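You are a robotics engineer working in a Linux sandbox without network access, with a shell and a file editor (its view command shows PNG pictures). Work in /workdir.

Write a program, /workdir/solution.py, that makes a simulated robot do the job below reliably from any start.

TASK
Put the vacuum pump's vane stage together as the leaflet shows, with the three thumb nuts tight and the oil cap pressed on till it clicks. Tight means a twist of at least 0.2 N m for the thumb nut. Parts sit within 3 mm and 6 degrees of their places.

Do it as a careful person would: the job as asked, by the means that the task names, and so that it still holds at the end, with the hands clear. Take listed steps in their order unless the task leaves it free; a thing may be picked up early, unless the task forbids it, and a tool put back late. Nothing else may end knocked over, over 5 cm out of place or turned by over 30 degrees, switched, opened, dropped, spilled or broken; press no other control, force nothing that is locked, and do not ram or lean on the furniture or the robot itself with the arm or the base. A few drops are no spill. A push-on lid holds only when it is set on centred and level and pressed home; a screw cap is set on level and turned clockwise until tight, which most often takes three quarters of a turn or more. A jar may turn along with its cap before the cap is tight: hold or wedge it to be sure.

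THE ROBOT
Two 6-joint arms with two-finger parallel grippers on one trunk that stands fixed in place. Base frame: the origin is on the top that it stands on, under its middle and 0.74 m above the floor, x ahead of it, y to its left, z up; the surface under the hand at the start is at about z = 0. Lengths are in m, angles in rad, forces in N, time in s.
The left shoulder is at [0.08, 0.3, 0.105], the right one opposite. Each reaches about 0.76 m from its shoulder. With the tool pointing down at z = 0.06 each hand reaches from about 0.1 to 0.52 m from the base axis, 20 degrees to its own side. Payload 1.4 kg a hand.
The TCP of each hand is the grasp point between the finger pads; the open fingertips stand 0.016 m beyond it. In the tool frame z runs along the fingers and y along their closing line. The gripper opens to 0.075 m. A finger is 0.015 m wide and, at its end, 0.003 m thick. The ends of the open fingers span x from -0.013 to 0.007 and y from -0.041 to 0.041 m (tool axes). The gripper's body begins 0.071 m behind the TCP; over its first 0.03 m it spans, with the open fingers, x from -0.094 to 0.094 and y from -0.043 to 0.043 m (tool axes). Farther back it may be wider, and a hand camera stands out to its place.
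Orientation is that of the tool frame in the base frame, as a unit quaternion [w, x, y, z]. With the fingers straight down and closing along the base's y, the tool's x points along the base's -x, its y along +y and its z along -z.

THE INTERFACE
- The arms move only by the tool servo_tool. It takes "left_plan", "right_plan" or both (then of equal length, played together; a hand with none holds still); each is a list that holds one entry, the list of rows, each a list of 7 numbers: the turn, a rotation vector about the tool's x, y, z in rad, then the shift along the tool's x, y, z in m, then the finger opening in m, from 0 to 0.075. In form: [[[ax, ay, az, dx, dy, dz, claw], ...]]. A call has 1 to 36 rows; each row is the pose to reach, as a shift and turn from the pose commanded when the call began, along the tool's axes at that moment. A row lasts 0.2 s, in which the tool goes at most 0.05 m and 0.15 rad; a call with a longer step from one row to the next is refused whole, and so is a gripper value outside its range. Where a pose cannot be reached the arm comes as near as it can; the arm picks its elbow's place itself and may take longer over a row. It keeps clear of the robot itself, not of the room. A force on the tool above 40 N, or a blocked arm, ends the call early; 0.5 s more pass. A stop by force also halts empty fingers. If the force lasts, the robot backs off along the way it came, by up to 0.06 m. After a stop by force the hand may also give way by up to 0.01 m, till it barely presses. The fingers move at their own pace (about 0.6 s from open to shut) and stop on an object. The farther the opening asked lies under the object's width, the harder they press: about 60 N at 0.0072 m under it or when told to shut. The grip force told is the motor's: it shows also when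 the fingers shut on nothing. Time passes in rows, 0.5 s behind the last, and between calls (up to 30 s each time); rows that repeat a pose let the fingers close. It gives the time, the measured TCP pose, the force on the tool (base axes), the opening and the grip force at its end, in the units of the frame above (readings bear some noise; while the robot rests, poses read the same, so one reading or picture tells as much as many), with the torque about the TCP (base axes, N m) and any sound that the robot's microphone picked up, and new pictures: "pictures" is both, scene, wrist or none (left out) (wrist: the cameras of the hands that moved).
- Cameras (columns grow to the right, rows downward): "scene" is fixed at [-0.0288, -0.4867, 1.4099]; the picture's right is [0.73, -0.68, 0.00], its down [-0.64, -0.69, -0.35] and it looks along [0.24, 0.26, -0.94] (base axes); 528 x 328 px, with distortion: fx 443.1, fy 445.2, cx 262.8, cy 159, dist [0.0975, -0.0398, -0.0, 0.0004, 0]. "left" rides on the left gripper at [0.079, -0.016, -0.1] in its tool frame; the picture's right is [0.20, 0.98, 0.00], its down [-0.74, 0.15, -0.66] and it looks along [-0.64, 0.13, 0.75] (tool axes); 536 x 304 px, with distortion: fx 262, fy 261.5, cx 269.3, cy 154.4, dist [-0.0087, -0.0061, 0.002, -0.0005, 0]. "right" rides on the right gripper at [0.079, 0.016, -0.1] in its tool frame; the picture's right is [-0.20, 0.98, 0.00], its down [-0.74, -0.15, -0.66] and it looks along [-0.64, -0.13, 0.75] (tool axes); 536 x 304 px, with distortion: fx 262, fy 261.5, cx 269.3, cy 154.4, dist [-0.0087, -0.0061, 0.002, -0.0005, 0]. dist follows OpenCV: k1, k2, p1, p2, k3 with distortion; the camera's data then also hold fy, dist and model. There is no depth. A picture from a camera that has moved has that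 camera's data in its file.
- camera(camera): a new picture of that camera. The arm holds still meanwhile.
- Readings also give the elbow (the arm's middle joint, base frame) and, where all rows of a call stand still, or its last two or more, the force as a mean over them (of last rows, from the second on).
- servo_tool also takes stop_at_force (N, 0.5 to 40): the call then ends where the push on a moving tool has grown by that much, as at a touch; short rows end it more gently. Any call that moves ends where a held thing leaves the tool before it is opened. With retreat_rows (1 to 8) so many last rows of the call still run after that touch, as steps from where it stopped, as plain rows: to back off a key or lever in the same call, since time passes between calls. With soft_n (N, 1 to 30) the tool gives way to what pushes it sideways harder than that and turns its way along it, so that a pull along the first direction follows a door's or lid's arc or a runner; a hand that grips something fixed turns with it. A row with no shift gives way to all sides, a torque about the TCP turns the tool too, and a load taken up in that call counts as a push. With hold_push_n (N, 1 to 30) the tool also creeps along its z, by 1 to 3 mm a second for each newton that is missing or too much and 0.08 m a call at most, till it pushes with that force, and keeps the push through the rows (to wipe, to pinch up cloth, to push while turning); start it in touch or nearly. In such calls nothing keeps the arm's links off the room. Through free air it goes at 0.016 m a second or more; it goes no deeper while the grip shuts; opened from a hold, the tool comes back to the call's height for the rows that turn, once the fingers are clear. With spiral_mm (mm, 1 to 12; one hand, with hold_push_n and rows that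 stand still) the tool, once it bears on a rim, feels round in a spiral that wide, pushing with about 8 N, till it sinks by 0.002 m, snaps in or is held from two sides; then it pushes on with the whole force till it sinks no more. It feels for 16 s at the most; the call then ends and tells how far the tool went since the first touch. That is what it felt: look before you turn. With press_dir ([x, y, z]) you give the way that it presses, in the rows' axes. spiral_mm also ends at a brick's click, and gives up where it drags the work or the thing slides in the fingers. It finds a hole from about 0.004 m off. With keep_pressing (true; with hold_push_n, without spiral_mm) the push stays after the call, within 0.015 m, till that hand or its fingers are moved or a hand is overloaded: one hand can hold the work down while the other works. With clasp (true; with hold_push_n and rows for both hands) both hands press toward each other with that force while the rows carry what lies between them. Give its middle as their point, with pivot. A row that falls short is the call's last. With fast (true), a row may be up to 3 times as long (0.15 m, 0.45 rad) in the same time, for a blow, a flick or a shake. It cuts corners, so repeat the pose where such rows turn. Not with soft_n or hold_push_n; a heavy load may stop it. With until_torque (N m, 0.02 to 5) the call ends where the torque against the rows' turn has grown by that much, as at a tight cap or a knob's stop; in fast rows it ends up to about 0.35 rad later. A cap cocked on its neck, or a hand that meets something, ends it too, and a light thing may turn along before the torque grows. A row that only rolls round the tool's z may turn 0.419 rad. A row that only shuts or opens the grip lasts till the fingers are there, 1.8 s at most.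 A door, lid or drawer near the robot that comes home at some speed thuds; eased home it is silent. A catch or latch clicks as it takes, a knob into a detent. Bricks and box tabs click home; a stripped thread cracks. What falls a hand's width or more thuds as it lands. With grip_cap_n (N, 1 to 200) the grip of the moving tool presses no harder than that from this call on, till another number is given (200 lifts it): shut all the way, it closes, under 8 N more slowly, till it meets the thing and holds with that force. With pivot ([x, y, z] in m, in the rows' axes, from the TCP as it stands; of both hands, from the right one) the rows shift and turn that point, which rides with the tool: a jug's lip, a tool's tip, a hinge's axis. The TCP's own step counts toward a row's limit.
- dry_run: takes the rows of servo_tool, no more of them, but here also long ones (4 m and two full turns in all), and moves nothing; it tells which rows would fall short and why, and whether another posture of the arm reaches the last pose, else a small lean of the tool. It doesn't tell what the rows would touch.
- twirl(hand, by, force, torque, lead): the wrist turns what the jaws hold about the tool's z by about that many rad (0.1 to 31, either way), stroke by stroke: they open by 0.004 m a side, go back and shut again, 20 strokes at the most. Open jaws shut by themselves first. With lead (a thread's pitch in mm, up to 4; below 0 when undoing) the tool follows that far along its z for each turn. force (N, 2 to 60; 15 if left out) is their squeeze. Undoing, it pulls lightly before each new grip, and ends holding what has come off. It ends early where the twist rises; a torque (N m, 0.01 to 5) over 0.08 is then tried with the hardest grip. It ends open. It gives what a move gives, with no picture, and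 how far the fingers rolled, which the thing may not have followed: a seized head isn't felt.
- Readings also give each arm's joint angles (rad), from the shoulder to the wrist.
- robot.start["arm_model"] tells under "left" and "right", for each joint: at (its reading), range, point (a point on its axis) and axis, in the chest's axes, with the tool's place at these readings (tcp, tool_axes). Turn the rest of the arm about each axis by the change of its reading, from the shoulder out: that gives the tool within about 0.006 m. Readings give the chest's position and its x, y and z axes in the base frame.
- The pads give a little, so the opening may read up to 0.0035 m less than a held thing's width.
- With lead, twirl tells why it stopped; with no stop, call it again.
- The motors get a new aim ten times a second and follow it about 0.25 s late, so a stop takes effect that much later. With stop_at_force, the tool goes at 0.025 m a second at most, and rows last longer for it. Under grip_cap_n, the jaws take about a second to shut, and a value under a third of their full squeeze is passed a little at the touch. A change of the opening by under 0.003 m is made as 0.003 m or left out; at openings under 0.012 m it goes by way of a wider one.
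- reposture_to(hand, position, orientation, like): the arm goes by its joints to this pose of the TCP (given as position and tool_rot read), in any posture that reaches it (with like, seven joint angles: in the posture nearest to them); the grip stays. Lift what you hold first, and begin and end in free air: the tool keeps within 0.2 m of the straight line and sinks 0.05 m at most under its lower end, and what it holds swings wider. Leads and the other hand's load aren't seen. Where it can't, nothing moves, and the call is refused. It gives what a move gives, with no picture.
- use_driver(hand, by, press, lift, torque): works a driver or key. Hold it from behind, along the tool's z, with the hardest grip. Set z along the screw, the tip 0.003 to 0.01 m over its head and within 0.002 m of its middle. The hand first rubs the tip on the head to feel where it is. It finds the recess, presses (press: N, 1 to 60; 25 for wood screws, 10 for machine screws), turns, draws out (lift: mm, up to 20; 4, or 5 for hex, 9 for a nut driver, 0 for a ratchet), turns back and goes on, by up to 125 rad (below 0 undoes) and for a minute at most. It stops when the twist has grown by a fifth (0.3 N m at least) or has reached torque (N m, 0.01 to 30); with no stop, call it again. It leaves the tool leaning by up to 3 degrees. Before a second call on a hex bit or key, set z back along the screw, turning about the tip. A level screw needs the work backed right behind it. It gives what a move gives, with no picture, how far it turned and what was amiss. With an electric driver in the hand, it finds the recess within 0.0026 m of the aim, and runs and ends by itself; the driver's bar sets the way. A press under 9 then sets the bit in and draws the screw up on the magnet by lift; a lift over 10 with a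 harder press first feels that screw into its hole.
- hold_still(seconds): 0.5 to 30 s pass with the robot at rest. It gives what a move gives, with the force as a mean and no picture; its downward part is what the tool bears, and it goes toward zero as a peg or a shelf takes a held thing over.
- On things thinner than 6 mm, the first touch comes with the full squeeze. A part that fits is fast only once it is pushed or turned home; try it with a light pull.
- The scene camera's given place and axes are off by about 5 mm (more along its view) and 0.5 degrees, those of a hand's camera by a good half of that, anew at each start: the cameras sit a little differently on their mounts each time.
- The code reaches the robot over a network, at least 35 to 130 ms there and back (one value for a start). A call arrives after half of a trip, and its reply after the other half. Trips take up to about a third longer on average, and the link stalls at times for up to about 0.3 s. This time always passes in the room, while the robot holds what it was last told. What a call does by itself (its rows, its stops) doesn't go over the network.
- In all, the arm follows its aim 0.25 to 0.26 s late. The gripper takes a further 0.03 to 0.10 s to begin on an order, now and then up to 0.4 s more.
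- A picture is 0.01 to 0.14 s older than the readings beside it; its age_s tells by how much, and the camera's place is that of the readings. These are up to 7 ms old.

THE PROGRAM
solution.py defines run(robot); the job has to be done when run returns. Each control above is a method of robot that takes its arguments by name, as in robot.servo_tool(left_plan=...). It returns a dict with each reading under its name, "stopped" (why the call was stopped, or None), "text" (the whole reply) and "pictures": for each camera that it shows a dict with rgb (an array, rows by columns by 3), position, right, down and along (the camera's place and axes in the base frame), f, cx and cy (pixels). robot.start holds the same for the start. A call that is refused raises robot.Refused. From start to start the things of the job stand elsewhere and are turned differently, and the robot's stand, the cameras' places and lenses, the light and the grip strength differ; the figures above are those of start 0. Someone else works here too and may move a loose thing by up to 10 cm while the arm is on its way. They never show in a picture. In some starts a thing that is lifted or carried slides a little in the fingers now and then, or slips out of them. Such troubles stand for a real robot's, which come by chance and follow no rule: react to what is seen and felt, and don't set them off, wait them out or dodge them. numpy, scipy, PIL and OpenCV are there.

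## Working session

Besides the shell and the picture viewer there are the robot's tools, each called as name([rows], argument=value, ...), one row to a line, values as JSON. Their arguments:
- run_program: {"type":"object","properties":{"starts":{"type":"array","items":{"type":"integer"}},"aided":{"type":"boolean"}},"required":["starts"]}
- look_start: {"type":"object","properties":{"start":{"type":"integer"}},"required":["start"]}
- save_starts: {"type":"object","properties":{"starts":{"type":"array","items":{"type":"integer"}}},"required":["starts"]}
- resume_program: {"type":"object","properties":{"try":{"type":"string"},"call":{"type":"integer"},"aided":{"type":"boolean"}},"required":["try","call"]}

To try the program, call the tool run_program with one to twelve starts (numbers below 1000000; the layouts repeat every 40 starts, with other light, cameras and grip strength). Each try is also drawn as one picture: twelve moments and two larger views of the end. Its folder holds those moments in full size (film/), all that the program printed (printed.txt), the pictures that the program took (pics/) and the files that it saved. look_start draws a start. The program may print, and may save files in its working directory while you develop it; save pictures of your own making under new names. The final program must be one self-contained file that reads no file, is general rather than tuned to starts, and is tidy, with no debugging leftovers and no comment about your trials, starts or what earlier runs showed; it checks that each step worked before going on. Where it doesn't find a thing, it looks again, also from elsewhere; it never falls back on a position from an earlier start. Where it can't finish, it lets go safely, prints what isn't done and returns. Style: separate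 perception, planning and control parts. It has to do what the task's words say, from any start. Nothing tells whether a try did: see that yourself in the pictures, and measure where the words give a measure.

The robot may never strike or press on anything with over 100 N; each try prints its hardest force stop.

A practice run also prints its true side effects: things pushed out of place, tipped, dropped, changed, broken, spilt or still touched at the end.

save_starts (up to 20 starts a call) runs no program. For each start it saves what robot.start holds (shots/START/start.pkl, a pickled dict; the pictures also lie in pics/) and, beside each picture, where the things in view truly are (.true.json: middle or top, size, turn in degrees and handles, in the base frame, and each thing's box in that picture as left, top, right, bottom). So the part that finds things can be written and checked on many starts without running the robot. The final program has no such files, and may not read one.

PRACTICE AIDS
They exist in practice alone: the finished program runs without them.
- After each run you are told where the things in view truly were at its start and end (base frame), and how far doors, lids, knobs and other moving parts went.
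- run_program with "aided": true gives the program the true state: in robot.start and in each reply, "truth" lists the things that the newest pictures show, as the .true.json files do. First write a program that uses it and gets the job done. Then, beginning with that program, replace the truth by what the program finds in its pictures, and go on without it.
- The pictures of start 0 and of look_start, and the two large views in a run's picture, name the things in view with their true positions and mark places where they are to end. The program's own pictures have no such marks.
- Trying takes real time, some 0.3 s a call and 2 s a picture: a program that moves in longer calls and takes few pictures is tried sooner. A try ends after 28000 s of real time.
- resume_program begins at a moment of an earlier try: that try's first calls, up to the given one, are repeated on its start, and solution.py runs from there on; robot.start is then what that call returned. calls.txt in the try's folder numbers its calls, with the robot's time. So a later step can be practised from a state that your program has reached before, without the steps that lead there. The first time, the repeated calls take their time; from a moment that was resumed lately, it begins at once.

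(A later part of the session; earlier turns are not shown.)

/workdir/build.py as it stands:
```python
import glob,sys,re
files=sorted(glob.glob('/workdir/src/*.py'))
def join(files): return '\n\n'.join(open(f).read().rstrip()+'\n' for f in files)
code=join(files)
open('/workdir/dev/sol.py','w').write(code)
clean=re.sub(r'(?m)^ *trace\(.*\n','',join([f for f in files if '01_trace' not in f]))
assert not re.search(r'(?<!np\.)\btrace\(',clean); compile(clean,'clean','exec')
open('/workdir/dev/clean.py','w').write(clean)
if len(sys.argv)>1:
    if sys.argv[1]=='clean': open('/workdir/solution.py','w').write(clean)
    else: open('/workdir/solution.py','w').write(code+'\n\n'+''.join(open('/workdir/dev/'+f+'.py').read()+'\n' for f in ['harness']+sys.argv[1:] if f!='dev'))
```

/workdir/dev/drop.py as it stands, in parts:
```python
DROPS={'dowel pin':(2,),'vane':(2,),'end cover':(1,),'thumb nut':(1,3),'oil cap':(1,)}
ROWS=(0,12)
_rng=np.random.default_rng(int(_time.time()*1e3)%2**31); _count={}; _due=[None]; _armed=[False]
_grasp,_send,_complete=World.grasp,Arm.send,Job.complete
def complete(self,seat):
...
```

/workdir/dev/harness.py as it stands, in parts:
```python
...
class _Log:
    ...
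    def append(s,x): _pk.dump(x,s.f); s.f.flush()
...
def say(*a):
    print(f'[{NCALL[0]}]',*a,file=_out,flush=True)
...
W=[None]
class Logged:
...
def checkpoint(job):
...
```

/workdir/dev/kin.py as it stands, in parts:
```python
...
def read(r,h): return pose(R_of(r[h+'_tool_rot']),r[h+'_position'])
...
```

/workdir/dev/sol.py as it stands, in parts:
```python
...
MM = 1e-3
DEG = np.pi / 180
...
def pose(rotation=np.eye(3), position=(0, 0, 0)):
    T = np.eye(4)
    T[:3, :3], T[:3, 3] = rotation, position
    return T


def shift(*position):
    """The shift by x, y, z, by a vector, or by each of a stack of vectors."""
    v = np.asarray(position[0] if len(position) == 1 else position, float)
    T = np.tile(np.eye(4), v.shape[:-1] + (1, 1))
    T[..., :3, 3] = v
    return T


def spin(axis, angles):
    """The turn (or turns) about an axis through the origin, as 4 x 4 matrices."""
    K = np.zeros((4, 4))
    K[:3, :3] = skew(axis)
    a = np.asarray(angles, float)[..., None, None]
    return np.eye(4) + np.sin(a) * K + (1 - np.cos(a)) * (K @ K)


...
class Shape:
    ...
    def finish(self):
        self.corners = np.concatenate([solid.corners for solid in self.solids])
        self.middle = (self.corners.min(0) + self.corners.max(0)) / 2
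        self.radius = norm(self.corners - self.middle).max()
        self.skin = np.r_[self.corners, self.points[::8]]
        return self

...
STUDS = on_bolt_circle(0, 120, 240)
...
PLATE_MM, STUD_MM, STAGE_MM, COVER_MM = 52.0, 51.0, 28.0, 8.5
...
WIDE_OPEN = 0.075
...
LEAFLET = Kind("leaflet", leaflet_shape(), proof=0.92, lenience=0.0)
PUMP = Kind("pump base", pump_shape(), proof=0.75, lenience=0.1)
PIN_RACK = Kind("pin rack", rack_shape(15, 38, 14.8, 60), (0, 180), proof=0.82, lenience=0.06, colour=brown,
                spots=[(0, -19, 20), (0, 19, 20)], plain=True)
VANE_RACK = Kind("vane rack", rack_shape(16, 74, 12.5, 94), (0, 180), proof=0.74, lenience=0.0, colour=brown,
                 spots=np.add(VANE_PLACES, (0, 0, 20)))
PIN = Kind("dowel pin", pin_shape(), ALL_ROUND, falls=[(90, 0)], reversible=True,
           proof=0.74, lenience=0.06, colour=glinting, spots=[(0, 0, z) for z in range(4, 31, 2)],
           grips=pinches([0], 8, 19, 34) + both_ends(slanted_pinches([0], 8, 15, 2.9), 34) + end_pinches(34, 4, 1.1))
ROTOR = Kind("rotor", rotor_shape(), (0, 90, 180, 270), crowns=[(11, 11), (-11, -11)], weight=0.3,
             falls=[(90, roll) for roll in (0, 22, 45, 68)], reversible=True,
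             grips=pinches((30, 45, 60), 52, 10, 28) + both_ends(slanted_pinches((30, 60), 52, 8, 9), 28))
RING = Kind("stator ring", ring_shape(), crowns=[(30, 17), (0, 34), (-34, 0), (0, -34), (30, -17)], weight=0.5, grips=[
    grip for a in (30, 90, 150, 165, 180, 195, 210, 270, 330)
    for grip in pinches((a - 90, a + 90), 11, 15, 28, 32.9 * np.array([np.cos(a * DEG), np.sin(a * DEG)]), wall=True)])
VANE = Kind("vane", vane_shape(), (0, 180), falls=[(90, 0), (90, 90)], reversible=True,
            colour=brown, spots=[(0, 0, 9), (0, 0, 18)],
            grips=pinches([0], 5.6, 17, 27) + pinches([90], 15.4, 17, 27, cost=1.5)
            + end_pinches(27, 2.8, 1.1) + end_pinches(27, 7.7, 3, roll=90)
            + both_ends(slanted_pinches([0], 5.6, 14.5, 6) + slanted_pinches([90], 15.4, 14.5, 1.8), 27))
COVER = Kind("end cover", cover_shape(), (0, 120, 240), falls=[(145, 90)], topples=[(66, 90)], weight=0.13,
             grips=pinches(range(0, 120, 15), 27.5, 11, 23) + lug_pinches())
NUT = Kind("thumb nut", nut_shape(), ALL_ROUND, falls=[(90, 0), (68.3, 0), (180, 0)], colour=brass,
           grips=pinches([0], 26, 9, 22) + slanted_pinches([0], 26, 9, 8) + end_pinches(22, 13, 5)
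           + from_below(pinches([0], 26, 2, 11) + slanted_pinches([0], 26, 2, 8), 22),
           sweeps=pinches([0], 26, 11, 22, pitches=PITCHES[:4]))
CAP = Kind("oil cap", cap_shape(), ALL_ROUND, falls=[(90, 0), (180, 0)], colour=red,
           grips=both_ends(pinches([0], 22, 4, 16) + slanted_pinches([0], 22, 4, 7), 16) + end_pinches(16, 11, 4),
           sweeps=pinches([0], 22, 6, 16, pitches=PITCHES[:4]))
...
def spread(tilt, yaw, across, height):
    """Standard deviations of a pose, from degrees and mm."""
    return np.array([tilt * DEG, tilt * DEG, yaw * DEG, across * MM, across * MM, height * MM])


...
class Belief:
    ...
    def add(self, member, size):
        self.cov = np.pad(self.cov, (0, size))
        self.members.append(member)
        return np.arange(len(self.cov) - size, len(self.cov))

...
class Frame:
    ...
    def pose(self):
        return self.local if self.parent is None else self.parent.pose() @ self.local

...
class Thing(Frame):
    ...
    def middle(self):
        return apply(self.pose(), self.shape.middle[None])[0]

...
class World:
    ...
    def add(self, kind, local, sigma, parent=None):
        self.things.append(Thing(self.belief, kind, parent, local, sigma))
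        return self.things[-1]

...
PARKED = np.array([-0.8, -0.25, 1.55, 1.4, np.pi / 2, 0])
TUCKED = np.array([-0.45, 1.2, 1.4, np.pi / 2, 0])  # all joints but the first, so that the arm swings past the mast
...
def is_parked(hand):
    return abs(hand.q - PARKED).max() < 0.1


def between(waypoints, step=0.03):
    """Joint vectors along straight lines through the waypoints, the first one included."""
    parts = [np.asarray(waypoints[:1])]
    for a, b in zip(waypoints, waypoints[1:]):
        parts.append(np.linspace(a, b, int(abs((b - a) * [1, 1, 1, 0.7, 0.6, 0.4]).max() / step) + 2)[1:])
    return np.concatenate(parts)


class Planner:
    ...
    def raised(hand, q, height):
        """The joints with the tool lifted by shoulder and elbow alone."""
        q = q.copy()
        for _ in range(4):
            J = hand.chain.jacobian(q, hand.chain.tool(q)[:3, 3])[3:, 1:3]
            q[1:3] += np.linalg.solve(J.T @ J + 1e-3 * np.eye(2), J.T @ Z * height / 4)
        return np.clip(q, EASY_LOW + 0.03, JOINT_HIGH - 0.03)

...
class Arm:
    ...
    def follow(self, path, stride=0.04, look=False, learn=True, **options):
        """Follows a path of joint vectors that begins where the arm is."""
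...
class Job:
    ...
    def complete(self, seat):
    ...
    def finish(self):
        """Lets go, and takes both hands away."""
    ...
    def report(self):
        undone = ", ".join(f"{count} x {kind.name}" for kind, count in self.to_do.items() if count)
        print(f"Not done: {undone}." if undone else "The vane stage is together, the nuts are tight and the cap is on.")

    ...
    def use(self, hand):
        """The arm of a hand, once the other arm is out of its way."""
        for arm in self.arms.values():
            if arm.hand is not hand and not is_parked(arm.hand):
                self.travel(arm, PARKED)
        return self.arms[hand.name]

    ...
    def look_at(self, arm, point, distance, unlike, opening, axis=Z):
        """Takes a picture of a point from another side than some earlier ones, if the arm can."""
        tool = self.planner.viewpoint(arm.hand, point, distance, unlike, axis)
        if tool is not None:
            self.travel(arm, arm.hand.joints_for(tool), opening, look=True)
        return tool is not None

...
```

```bash
cd /workdir && cat > dev/r505.py <<'E'
def run(robot):
    robot=Logged(robot); job=Job(robot); w=W[0]=job.world
    try:
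        for arm in job.arms.values():
            if not is_parked(arm.hand): arm.follow(between([arm.hand.q, job.planner.raised(arm.hand, arm.hand.q, 0.1), np.r_[arm.hand.q[0],TUCKED], PARKED]), look=True)
        pump=w.add(PUMP,shift(.3,0,.052),spread(.05,.5,3,.3)); w.add(LEAFLET,shift(.623,-.184,0)@spin(Z,7*DEG),spread(.05,1,3,.3))
        w.add(PIN_RACK,shift(.38,.31,0),spread(.05,1,3,.3)); w.add(VANE_RACK,shift(.23,-.24,0),spread(.05,1,3,.3))
        far=lambda k,n:[w.add(k,shift(0,0,.001),spread(1,1,1,1),pump) for _ in range(n)]
        T=far(PIN,2)+far(ROTOR,1)+far(RING,1)+far(VANE,4)+[w.add(COVER,shift(0,0,STAGE_MM*MM),spread(.5,.5,.5,.5),pump)]
        N=[w.add(NUT,shift(x*MM,y*MM,(STAGE_MM+COVER_MM)*MM),spread(.5,.5,.5,.5),pump) for x,y in STUDS[:2]]
        w.add(CAP,shift(.309,.145,0),spread(.05,1,3,.3))
        for t in T+N: t.fitted=True
        for t in T:
            if t.kind in (PIN,ROTOR,VANE): t.local=shift(0,0,-.035)
        for arm in list(job.arms.values())[::-1]:
            job.use(arm.hand); eyes=[]
            for d in (.38,.3,.25):
                job.look_at(arm,pump.middle(),d,eyes,WIDE_OPEN); eyes.append(arm.hand.camera.pose()[:3,3])
        w.lost_near=np.array([.381,-.055,.002]); checkpoint(job)
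        seats=list(job.seats())
        job.complete(seats[11])
    except Exception: say(_tb.format_exc()); print(_tb.format_exc()[-300:])
    job.finish(); job.report(); robot.camera(camera='scene')
E
python build.py r505; sed -n 540,552p runs/058_start505/calls.txt
```

```text
540 1166.4 s reposture_to
541 1167.6 s servo_tool
542 1168.8 s servo_tool
543 1170.0 s servo_tool
544 1172.6 s servo_tool
545 1173.7 s reposture_to
546 1175.7 s servo_tool
547 1178.0 s servo_tool
548 1179.6 s servo_tool
549 1182.5 s servo_tool
550 1184.5 s reposture_to
551 1186.5 s servo_tool
552 1188.0 s servo_tool
```

resume_program(try="058_start505", call=547, aided=true)

```text
start 505: the program ran to its end; ended at 1799 s after 242 calls; force stops 0; side effects: none; picture: runs/059_start505/film.png
truly, at the start (base frame, m): dowel pin middle [0.38, 0.332, 0.021], turned -90.0 degrees; dowel pin middle [0.38, 0.288, 0.021], turned -90.0 degrees; slotted rotor middle [0.143, 0.173, 0.014], turned 34.0 degrees; stator ring middle [0.558, 0.154, 0.014], turned -6.0 degrees; end cover middle [0.179, -0.424, 0.016], turned 135.0 degrees; thumb nut middle [0.298, -0.162, 0.011], turned 45.0 degrees; thumb nut middle [0.419, -0.03, 0.011], turned -144.0 degrees; thumb nut middle [0.407, -0.207, 0.011], turned 100.0 degrees; oil cap middle [0.309, 0.145, 0.008], turned -30.0 degrees; leaflet middle [0.623, -0.184, 0.133], turned -83.0 degrees; oil can middle [0.66, 0.5, 0.093], turned -75.0 degrees; parts bin middle [0.62, -0.58, 0.063], turned -92.0 degrees
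truly, at the end (base frame, m): stator ring middle [0.309, 0.0, 0.066], turned -90.0 degrees; end cover middle [0.309, 0.001, 0.096], turned -90.0 degrees; thumb nut middle [0.347, 0.0, 0.099], turned -176.0 degrees; thumb nut middle [0.277, 0.041, 0.099], turned -69.0 degrees; thumb nut middle [0.277, -0.041, 0.099], turned 143.0 degrees; oil cap middle [0.309, 0.145, 0.008], turned -30.0 degrees
thumb nut: it slipped out of the fingers
thumb nut: the fingers do not get to it
thumb nut: it is not where it seemed to be
thumb nut: it is not where it seemed to be
Not done: 2 x dowel pin, 1 x rotor, 1 x stator ring, 4 x vane, 1 x end cover, 2 x thumb nut, 1 x oil cap.
```

```bash
cd /workdir && COLS=170 dev/tr 59 | grep -v "^\[[0-9]*\] *dry\|wring\|stroke" | head -150
```

```text
[1]   hold_still right rows 0 t 1179.2 gap 0.0423 F [-0.1, 0.2, 0.2] M [-0.04, -0.01, -0.01]  
[2]   hold_still right rows 0 t 1180.2 gap 0.0423 F [-0.8, -0.7, -0.3] M [-0.01, -0.03, 0.01]  
[18] CHECKPOINT
[22] found thumb nut 0.82 180 [377.  -54.8  11. ] [-0.  0. -1.] 47
[27] grip thumb nut right yaw -45 pitch -38 38 26 aside 0.0 open 30 room 1 0.06
[28] at grip [ 0.7   0.45  0.51  1.67 -3.13 -1.2 ]
[30] at grip [ 0.47  0.28  0.13  1.99 -2.01 -0.74]
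[31] at grip [ 0.54 -0.2   0.43  1.15 -1.67 -1.27]
[31] at grip [  0.54  -0.2    0.43 -35.96  -2.4   45.88]
[32] at grip [-0.36  0.19 -1.07 -0.44  2.75 -0.43]
[33] at grip [ 0.46  0.24 -0.11  0.19  0.25 -0.4 ]
[34] gap 24.099999999999998 26.0
[35] in hand [ 0.23 -0.26 -1.07 -2.78 -0.04  4.39]
[37] presented [-1.8  1.8  1.3] [-10.   -5.6   7. ]
[39] at 10 [-1.   1.  -0.7] [-0.2 -4.2  3.7]
[41] at 4 [-0.6  0.6 -0.2] [-0.2 -2.7  1.2]
[42] at 4 [-0.6  0.7 -0.8] [-0.2 -1.4  2.1]
[43] at 4 [-0.4  0.4 -1. ] [0.2 0.4 3.6]
[44] at -2 [ 0.4 -0.4 -0.3] [0.4 4.5 0.7]
[49] grip thumb nut left yaw 44 pitch -40 50 26 aside 0.0 open 42 room 20 0.03
[50] at grip [-0.52  0.5  -0.9  -0.92  1.    4.51]
[50] at grip [ -0.52   0.5   -0.9  -20.     1.51  27.66]
[52] at grip [-0.33  0.35  0.28 -0.48 -0.25  0.42]
[53] gap 24.5 26.0
[54] in hand [-0.66  2.18 -0.42 -1.62  0.08  1.36]
[55]   servo_tool left rows 27 t 1329.5 gap 0.0 F [-1.7, 0.7, -0.8] M [0.03, 0.05, 0.0] stopped in row 18 (left hand): the held thing left the tool; the commanded pose is
[55] TROUBLE it slipped out of the fingers
[59] found thumb nut 0.83 178 [32.6 66.7 12. ] [ 0.89 -0.28  0.37] 72
[65] grip thumb nut right yaw 159 pitch 48 -20 26 aside -0.019 open 75 room 34 0.03
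[66]   servo_tool right rows 36 t 1360.0 gap 0.0749 F [-1.0, -1.2, -0.3] M [0.07, 0.06, 0.07] stopped in row 35 (right hand): the arm was blocked (arm near the robot's bo
[66] at grip [ -0.76  -1.22  -5.11 -12.18  -2.32   8.43]
[68]   servo_tool right rows 6 t 1362.8 gap 0.0749 F [0.7, -1.2, -0.5] M [0.05, 0.0, 0.02]  {'stops so far': 1}
[68] at grip [-0.31  0.09  0.24  1.48  1.67  0.02]
[68] at grip [-0.31  0.09  0.24 23.91  1.87 19.94]
[69]   servo_tool right rows 7 t 1364.1 gap 0.0749 F [0.1, 0.2, 0.7] M [-0.06, 0.03, -0.03]  {'right hand out of reach, approached as far as the arm can': "row 3 (row 3: 
[69] at grip [-0.41  0.01  0.4  14.16  1.53 12.94]
[71]   servo_tool right rows 6 t 1365.8 gap 0.0749 F [-0.1, 1.1, 0.5] M [0.02, -0.03, 0.02]  {'right hand out of reach, approached as far as the arm can': "row 1 (row 1: 
[71] at grip [ 0.13  0.02  1.22 14.7   2.66 12.08]
[73]   servo_tool right rows 6 t 1368.0 gap 0.0749 F [-0.1, -0.1, 1.0] M [-0.02, 0.01, 0.02]  {'right hand out of reach, approached as far as the arm can': "row 3 (row 3:
[73] at grip [ 0.24  0.08  1.8  14.51  4.81 11.08]
[75]   servo_tool right rows 6 t 1370.4 gap 0.0749 F [-0.4, 0.3, 1.0] M [0.01, 0.07, 0.03]  {'right hand out of reach, approached as far as the arm can': "row 4 (row 4: t
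[75] at grip [-0.09 -0.11  0.61  3.    3.37  3.35]
[77]   servo_tool right rows 5 t 1372.1 gap 0.0749 F [0.7, -0.1, -0.1] M [0.03, 0.0, 0.01]  {'right hand out of reach, approached as far as the arm can': "row 1 (row 1: t
[77] at grip [ 0.02 -0.09  0.9   3.62  3.91  2.96]
[77] TROUBLE the fingers do not get to it
[79]   servo_tool right rows 7 t 1375.1 gap 0.0749 F [-0.6, 0.4, -0.8] M [-0.02, -0.04, -0.01]  {'stops so far': 1}
[80]   servo_tool right rows 7 t 1377.1 gap 0.0749 F [0.4, 0.5, -0.3] M [-0.03, 0.01, 0.01]  {'stops so far': 1}
[81]   servo_tool right rows 33 t 1384.7 gap 0.0749 F [0.2, -0.2, -0.5] M [0.03, -0.01, 0.01]  {'stops so far': 1}
[83]   servo_tool left rows 19 t 1390.0 gap 0.0749 F [-1.1, 0.7, -0.1] M [0.04, -0.02, 0.01]  {'stops so far': 1}
[85] fish out thumb nut left [31. 66. 12.] [ -58.48  -15.06 -124.42   20.76   -5.43   14.65]
[86]   servo_tool left rows 32 t 1409.3 gap 0.0749 F [0.3, 0.4, -1.0] M [0.04, 0.01, 0.03]  {'stops so far': 1}
[86] at grip [-0.85 -0.22  1.81  5.32  5.81  9.62]
[88]   servo_tool left rows 6 t 1412.1 gap 0.0749 F [0.7, -1.5, -0.1] M [-0.02, 0.01, 0.0]  {'stops so far': 1}
[88] at grip [-0.08 -0.24  0.49 -1.38  0.08  0.04]
[88] at grip [-0.08 -0.24  0.49  9.62  1.84 10.09]
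[89]   servo_tool left rows 6 t 1414.2 gap 0.0749 F [0.1, -0.6, -0.5] M [0.0, -0.02, -0.02]  {'stops so far': 1}
[89] at grip [-0.25 -0.01  0.01 -0.38 -0.65 -0.65]
[90]   servo_tool left rows 5 t 1416.0 gap 0.0115 F [-0.4, 0.3, 0.2] M [-0.01, 0.02, -0.04]  {'stops so far': 1}
[91]   servo_tool left rows 7 t 1416.8 gap 0.0115 F [0.9, 0.4, -0.8] M [-0.03, 0.01, -0.05]  {'left hand out of reach, approached as far as the arm can': "row 1 (row 1: t
[93]   servo_tool left rows 21 t 1433.4 gap 0.0112 F [0.3, 0.3, 0.1] M [0.02, 0.04, 0.02]  {'stops so far': 1}
[93] presented [ 0.8  0.6 -0. ] [-0.8 -1.6  9.6]
[95]   servo_tool left rows 5 t 1436.0 gap 0.0112 F [0.5, 1.1, -1.9] M [-0.02, 0.01, -0.05]  {'stops so far': 1}
[95] at 4 [0.9 0.6 0. ] [-0.8 -1.5  8.1]
[96]   servo_tool left rows 5 t 1437.9 gap 0.0112 F [-0.2, 1.9, -0.7] M [0.01, -0.06, -0.02]  {'stops so far': 1}
[96] at 4 [0.7 0.4 0. ] [ 0.1 -0.5  8.5]
[97]   servo_tool left rows 5 t 1439.7 gap 0.0112 F [-0.3, 0.9, -1.1] M [0.0, -0.03, 0.03]  {'stops so far': 1}
[97] at -2 [-0.8 -1.1  0. ] [ 0.9 -1.6  8. ]
[98]   servo_tool left rows 3 t 1441.1 gap 0.0234 F [-0.5, -0.3, -0.2] M [0.0, 0.0, -0.06]  {'stops so far': 1}
[99]   servo_tool left rows 7 t 1443.1 gap 0.0234 F [-0.3, -2.2, 0.2] M [-0.01, 0.01, 0.01]  {'stops so far': 1}
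[100]   servo_tool left rows 15 t 1447.0 gap 0.0749 F [-0.1, 0.4, 0.5] M [-0.01, 0.02, -0.03]  {'stops so far': 1}
[100] MOVED thumb nut
[100] TROUBLE it is not where it seemed to be
[102]   servo_tool left rows 7 t 1450.0 gap 0.0749 F [0.7, -1.5, 0.3] M [0.01, 0.02, -0.01]  {'stops so far': 1}
[103]   servo_tool left rows 7 t 1452.0 gap 0.0749 F [-0.8, 2.7, -1.1] M [-0.03, 0.01, 0.01]  {'stops so far': 1}
[104]   servo_tool left rows 27 t 1458.1 gap 0.0749 F [0.2, -0.4, 0.1] M [-0.01, 0.03, 0.04]  {'stops so far': 1}
[106]   servo_tool right rows 14 t 1462.4 gap 0.0 F [0.3, -0.3, -1.2] M [-0.02, -0.03, -0.02]  {'stops so far': 1}
[106] found thumb nut 0.84 172 [ 292.9 -301.    12. ] [ 0.81 -0.46  0.37] 60
[108]   servo_tool right rows 25 t 1469.6 gap 0.0749 F [-0.1, -0.3, 0.1] M [0.03, -0.05, -0.01]  {'stops so far': 1}
[110] grip thumb nut right yaw -30 pitch -18 50 26 aside 0.0 open 42 room 38 0.03
[111]   servo_tool right rows 15 t 1475.1 gap 0.042 F [-0.5, 0.2, 0.0] M [0.02, -0.03, -0.01]  {'stops so far': 1}
[113]   servo_tool right rows 9 t 1478.6 gap 0.0749 F [0.7, 0.0, 0.0] M [0.03, -0.03, 0.0]  {'stops so far': 1}
[113] MOVED thumb nut
[113] TROUBLE it is not where it seemed to be
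[115]   servo_tool right rows 7 t 1481.5 gap 0.0749 F [0.0, -0.6, -0.5] M [0.0, 0.01, -0.02]  {'stops so far': 1}
[116]   servo_tool right rows 7 t 1483.5 gap 0.0749 F [-0.7, -0.8, -0.8] M [-0.01, -0.03, 0.03]  {'stops so far': 1}
[117]   servo_tool right rows 11 t 1486.5 gap 0.0 F [0.0, 0.0, -0.4] M [0.01, -0.01, -0.01]  {'stops so far': 1}
[117] found thumb nut 0.84 178 [ 292.9 -302.4   12. ] [ 0.8  -0.48  0.37] 59
[119]   servo_tool right rows 25 t 1493.7 gap 0.0749 F [0.6, 0.4, 0.4] M [0.0, -0.01, -0.01]  {'stops so far': 1}
[121] grip thumb nut right yaw -31 pitch -18 50 26 aside 0.0 open 42 room 38 0.03
[122]   servo_tool right rows 15 t 1499.0 gap 0.042 F [0.3, -0.8, 0.0] M [0.02, -0.02, -0.01]  {'stops so far': 1}
[122] at grip [-0.46 -0.4   1.02 -2.21  1.18  1.25]
[122] at grip [ -0.46  -0.4    1.02 -11.82   1.24  29.67]
[124]   servo_tool right rows 7 t 1501.9 gap 0.042 F [0.6, -0.1, 0.1] M [0.0, -0.02, -0.01]  {'stops so far': 1}
[124] at grip [ 0.09 -0.08  0.14 -0.01 -0.75  0.06]
[125]   servo_tool right rows 4 t 1503.4 gap 0.0245 F [-0.2, -0.6, -0.3] M [-0.02, -0.01, 0.03]  {'stops so far': 1}
[125] gap 24.5 26.0
[126]   servo_tool right rows 7 t 1505.6 gap 0.0245 F [0.4, -0.7, -1.0] M [-0.03, 0.01, 0.02]  {'stops so far': 1}
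[126] in hand [ 0.35 -2.37  0.17 -0.1  -0.03 -0.47]
[127]   servo_tool right rows 25 t 1511.5 gap 0.0245 F [0.9, -0.4, -0.7] M [0.0, -0.01, 0.04]  {'stops so far': 1}
[127] presented [-0.1  0.1 -0. ] [ 1.9 -3.1 28.4]
[129]   servo_tool right rows 5 t 1514.2 gap 0.0245 F [0.2, 0.6, -1.2] M [0.01, 0.02, 0.01]  {'stops so far': 1}
[129] at 19 [-0.1 -0.  -0. ] [-0.1 -1.2 16.4]
[130]   servo_tool right rows 5 t 1516.2 gap 0.0245 F [-0.2, -0.4, -0.9] M [0.0, -0.02, 0.0]  {'stops so far': 1}
[130] at 19 [ 0.7 -1.2 -0. ] [ 0.5 -0.9 20.5]
[131]   servo_tool right rows 5 t 1518.1 gap 0.0245 F [-0.8, -0.5, -1.9] M [0.01, -0.02, 0.02]  {'stops so far': 1}
[131] at 19 [ 0.4 -0.8 -0. ] [ 0.3 -0.6 17.8]
[132]   servo_tool right rows 5 t 1520.0 gap 0.0245 F [0.2, 1.6, -1.8] M [0.1, 0.01, -0.03]  {'stops so far': 1}
[132] at 8 [0.5 0.  0. ] [-0.1  0.2  7.7]
[133]   servo_tool right rows 3 t 1521.6 gap 0.0315 F [0.1, 0.0, 0.3] M [-0.01, 0.0, 0.02]  {'stops so far': 1}
[134]   servo_tool right rows 7 t 1523.6 gap 0.0315 F [-0.3, -0.2, -1.1] M [0.02, -0.02, 0.0]  {'stops so far': 1}
[134] left True [1.5 0.4 0. ] [-0.1  0.1  7.9]
[135]   servo_tool right rows 12 t 1527.1 gap 0.0423 F [-0.3, -0.7, -0.9] M [0.03, 0.02, -0.05]  {'stops so far': 1}
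[135] at grip [ 0.12  0.18 -0.46  8.38 -1.5  28.84]
[137]   servo_tool right rows 7 t 1530.1 gap 0.0423 F [-0.8, 0.5, -0.5] M [0.02, 0.01, 0.01]  {'stops so far': 1}
[137] at grip [ 0.05  0.02  0.27 -0.32  0.45 -0.85]
[138]   servo_tool right rows 4 t 1531.7 gap 0.0245 F [0.3, -1.5, -0.3] M [0.04, -0.04, -0.02]  {'stops so far': 1}
[138] gap 24.5 26.0
[139]   servo_tool right rows 29 t 1534.6 gap 0.0245 F [0.3, 0.8, 4.3] M [-0.17, 0.38, -0.06] stopped in row 10 (right hand): the torque grew by the amount asked; the com
[141]   servo_tool right rows 3 t 1536.6 gap 0.0245 F [0.2, 1.1, 0.8] M [0.05, -0.25, 0.06]  {'stops so far': 1}
[142]   servo_tool right rows 4 t 1538.0 gap 0.0245 F [3.0, 1.3, 1.0] M [-0.07, 0.24, 0.08]  {'stops so far': 1}
[143]   servo_tool right rows 4 t 1539.4 gap 0.0245 F [1.1, 0.6, 0.2] M [0.02, -0.13, 0.08]  {'stops so far': 1}
[144]   servo_tool right rows 4 t 1540.8 gap 0.0245 F [-0.4, 1.0, 0.0] M [0.02, -0.07, 0.08]  {'stops so far': 1}
[145]   servo_tool right rows 4 t 1542.2 gap 0.0245 F [0.5, 0.0, 0.9] M [0.06, -0.03, 0.05]  {'stops so far': 1}
[146]   servo_tool right rows 4 t 1543.5 gap 0.0245 F [-1.0, -2.3, -0.7] M [0.02, 0.03, 0.07]  {'stops so far': 1}
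[147]   servo_tool right rows 4 t 1544.9 gap 0.0245 F [-0.6, -0.7, 0.5] M [-0.13, 0.06, 0.08]  {'stops so far': 1}
[148]   servo_tool right rows 4 t 1546.3 gap 0.0245 F [-1.2, -0.7, -0.5] M [0.0, 0.12, 0.06]  {'stops so far': 1}
[149]   servo_tool right rows 4 t 1547.7 gap 0.0245 F [-0.7, -2.2, 0.4] M [0.13, 0.05, 0.04]  {'stops so far': 1}
[150]   servo_tool right rows 3 t 1548.9 gap 0.0245 F [-1.0, -2.9, -0.1] M [0.25, -0.02, 0.06]  {'stops so far': 1}
[151]   servo_tool right rows 3 t 1550.1 gap 0.0416 F [0.5, -0.2, 0.1] M [0.0, 0.01, -0.02]  {'stops so far': 1}
[152]   servo_tool right rows 29 t 1556.5 gap 0.0416 F [-0.3, 1.6, -0.2] M [0.02, 0.01, 0.01]  {'stops so far': 1}
[152] at grip [ 0.3   0.17 -0.9   0.37 -2.57 -0.28]
[154]   servo_tool right rows 5 t 1559.1 gap 0.0416 F [0.5, 0.9, 0.0] M [0.03, -0.02, -0.01]  {'stops so far': 1}
[154] at grip [-0.45 -0.06  0.16 -0.4   1.16  0.  ]
[155]   servo_tool right rows 4 t 1560.8 gap 0.0245 F [1.7, 1.1, 0.6] M [-0.02, -0.01, 0.01]  {'stops so far': 1}
[155] gap 24.5 26.0
[156]   servo_tool right rows 29 t 1568.0 gap 0.0245 F [1.0, -0.3, -0.3] M [-0.1, 0.18, 0.06]  {'stops so far': 1}
[158]   servo_tool right rows 3 t 1570.1 gap 0.0423 F [-0.6, -0.5, 0.0] M [-0.02, -0.01, 0.0]  {'stops so far': 1}
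[159]   servo_tool right rows 29 t 1576.5 gap 0.0423 F [-1.4, -0.6, -1.5] M [-0.01, 0.03, -0.02]  {'stops so far': 1}
[159] at grip [ 0.18  0.28 -0.61  0.97 -1.39  0.28]
[161]   servo_tool right rows 4 t 1579.2 gap 0.0245 F [-0.8, 1.3, 0.2] M [0.0, -0.02, 0.02]  {'stops so far': 1}
[161] gap 24.5 26.0
[162]   servo_tool right rows 29 t 1586.4 gap 0.0245 F [1.2, 0.8, 0.9] M [-0.28, 0.29, 0.03]  {'stops so far': 1}
[164]   servo_tool right rows 3 t 1588.6 gap 0.0416 F [0.1, 0.6, 0.1] M [0.02, -0.01, 0.01]  {'stops so far': 1}
[165]   servo_tool right rows 29 t 1595.1 gap 0.0416 F [0.5, 0.5, 0.0] M [-0.01, 0.0, -0.02]  {'stops so far': 1}
[165] at grip [ 0.15  0.3  -0.87  1.22 -1.39  0.74]
[167]   servo_tool right rows 4 t 1597.7 gap 0.0248 F [0.9, 0.9, 0.0] M [-0.02, 0.03, -0.03]  {'stops so far': 1}
[167] gap 24.799999999999997 26.0
[168]   servo_tool right rows 29 t 1605.7 gap 0.0248 F [0.7, 0.8, 0.1] M [-0.14, 0.12, 0.06]  {'stops so far': 1}
[170]   servo_tool right rows 3 t 1607.9 gap 0.042 F [0.4, 0.9, 0.5] M [0.0, 0.02, 0.01]  {'stops so far': 1}
[171]   servo_tool right rows 29 t 1614.3 gap 0.042 F [0.7, -0.8, -0.4] M [-0.02, 0.0, -0.07]  {'stops so far': 1}
```

```bash
cd /workdir && python - <<'E'
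s=open('dev/drop.py').read()
s=s.replace('''ROWS=(0,12)
''','''ROWS=(0,18)
''').replace('''_grasp,_send,_complete=''','''_all=[('dowel pin',1),('dowel pin',2),('rotor',1),('stator ring',1),('vane',1),('vane',2),('vane',3),('vane',4),('end cover',1),('thumb nut',1),('thumb nut',2),('thumb nut',3),('oil cap',1)]
DROPS={}
for _k in _rng.choice(len(_all),5,replace=False): DROPS.setdefault(_all[_k][0],[]).append(_all[_k][1])
_grasp,_send,_complete=''')
open('dev/drop2.py','w').write(s)
E
python build.py full drop2; tail -n 30 solution.py | head -12
```

```text
        job.finish(); job.report()
        if 'truth' in robot.start: robot.camera(camera='scene')
    except Exception: say(_tb.format_exc()); print(_tb.format_exc()[-150:])
run=dev_run

DROPS={'dowel pin':(2,),'vane':(2,),'end cover':(1,),'thumb nut':(1,3),'oil cap':(1,)}
ROWS=(0,18)
_rng=np.random.default_rng(int(_time.time()*1e3)%2**31); _count={}; _due=[None]; _armed=[False]
_all=[('dowel pin',1),('dowel pin',2),('rotor',1),('stator ring',1),('vane',1),('vane',2),('vane',3),('vane',4),('end cover',1),('thumb nut',1),('thumb nut',2),('thumb nut',3),('oil cap',1)]
DROPS={}
for _k in _rng.choice(len(_all),5,replace=False): DROPS.setdefault(_all[_k][0],[]).append(_all[_k][1])
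_grasp,_send,_complete=World.grasp,Arm.send,Job.complete
```

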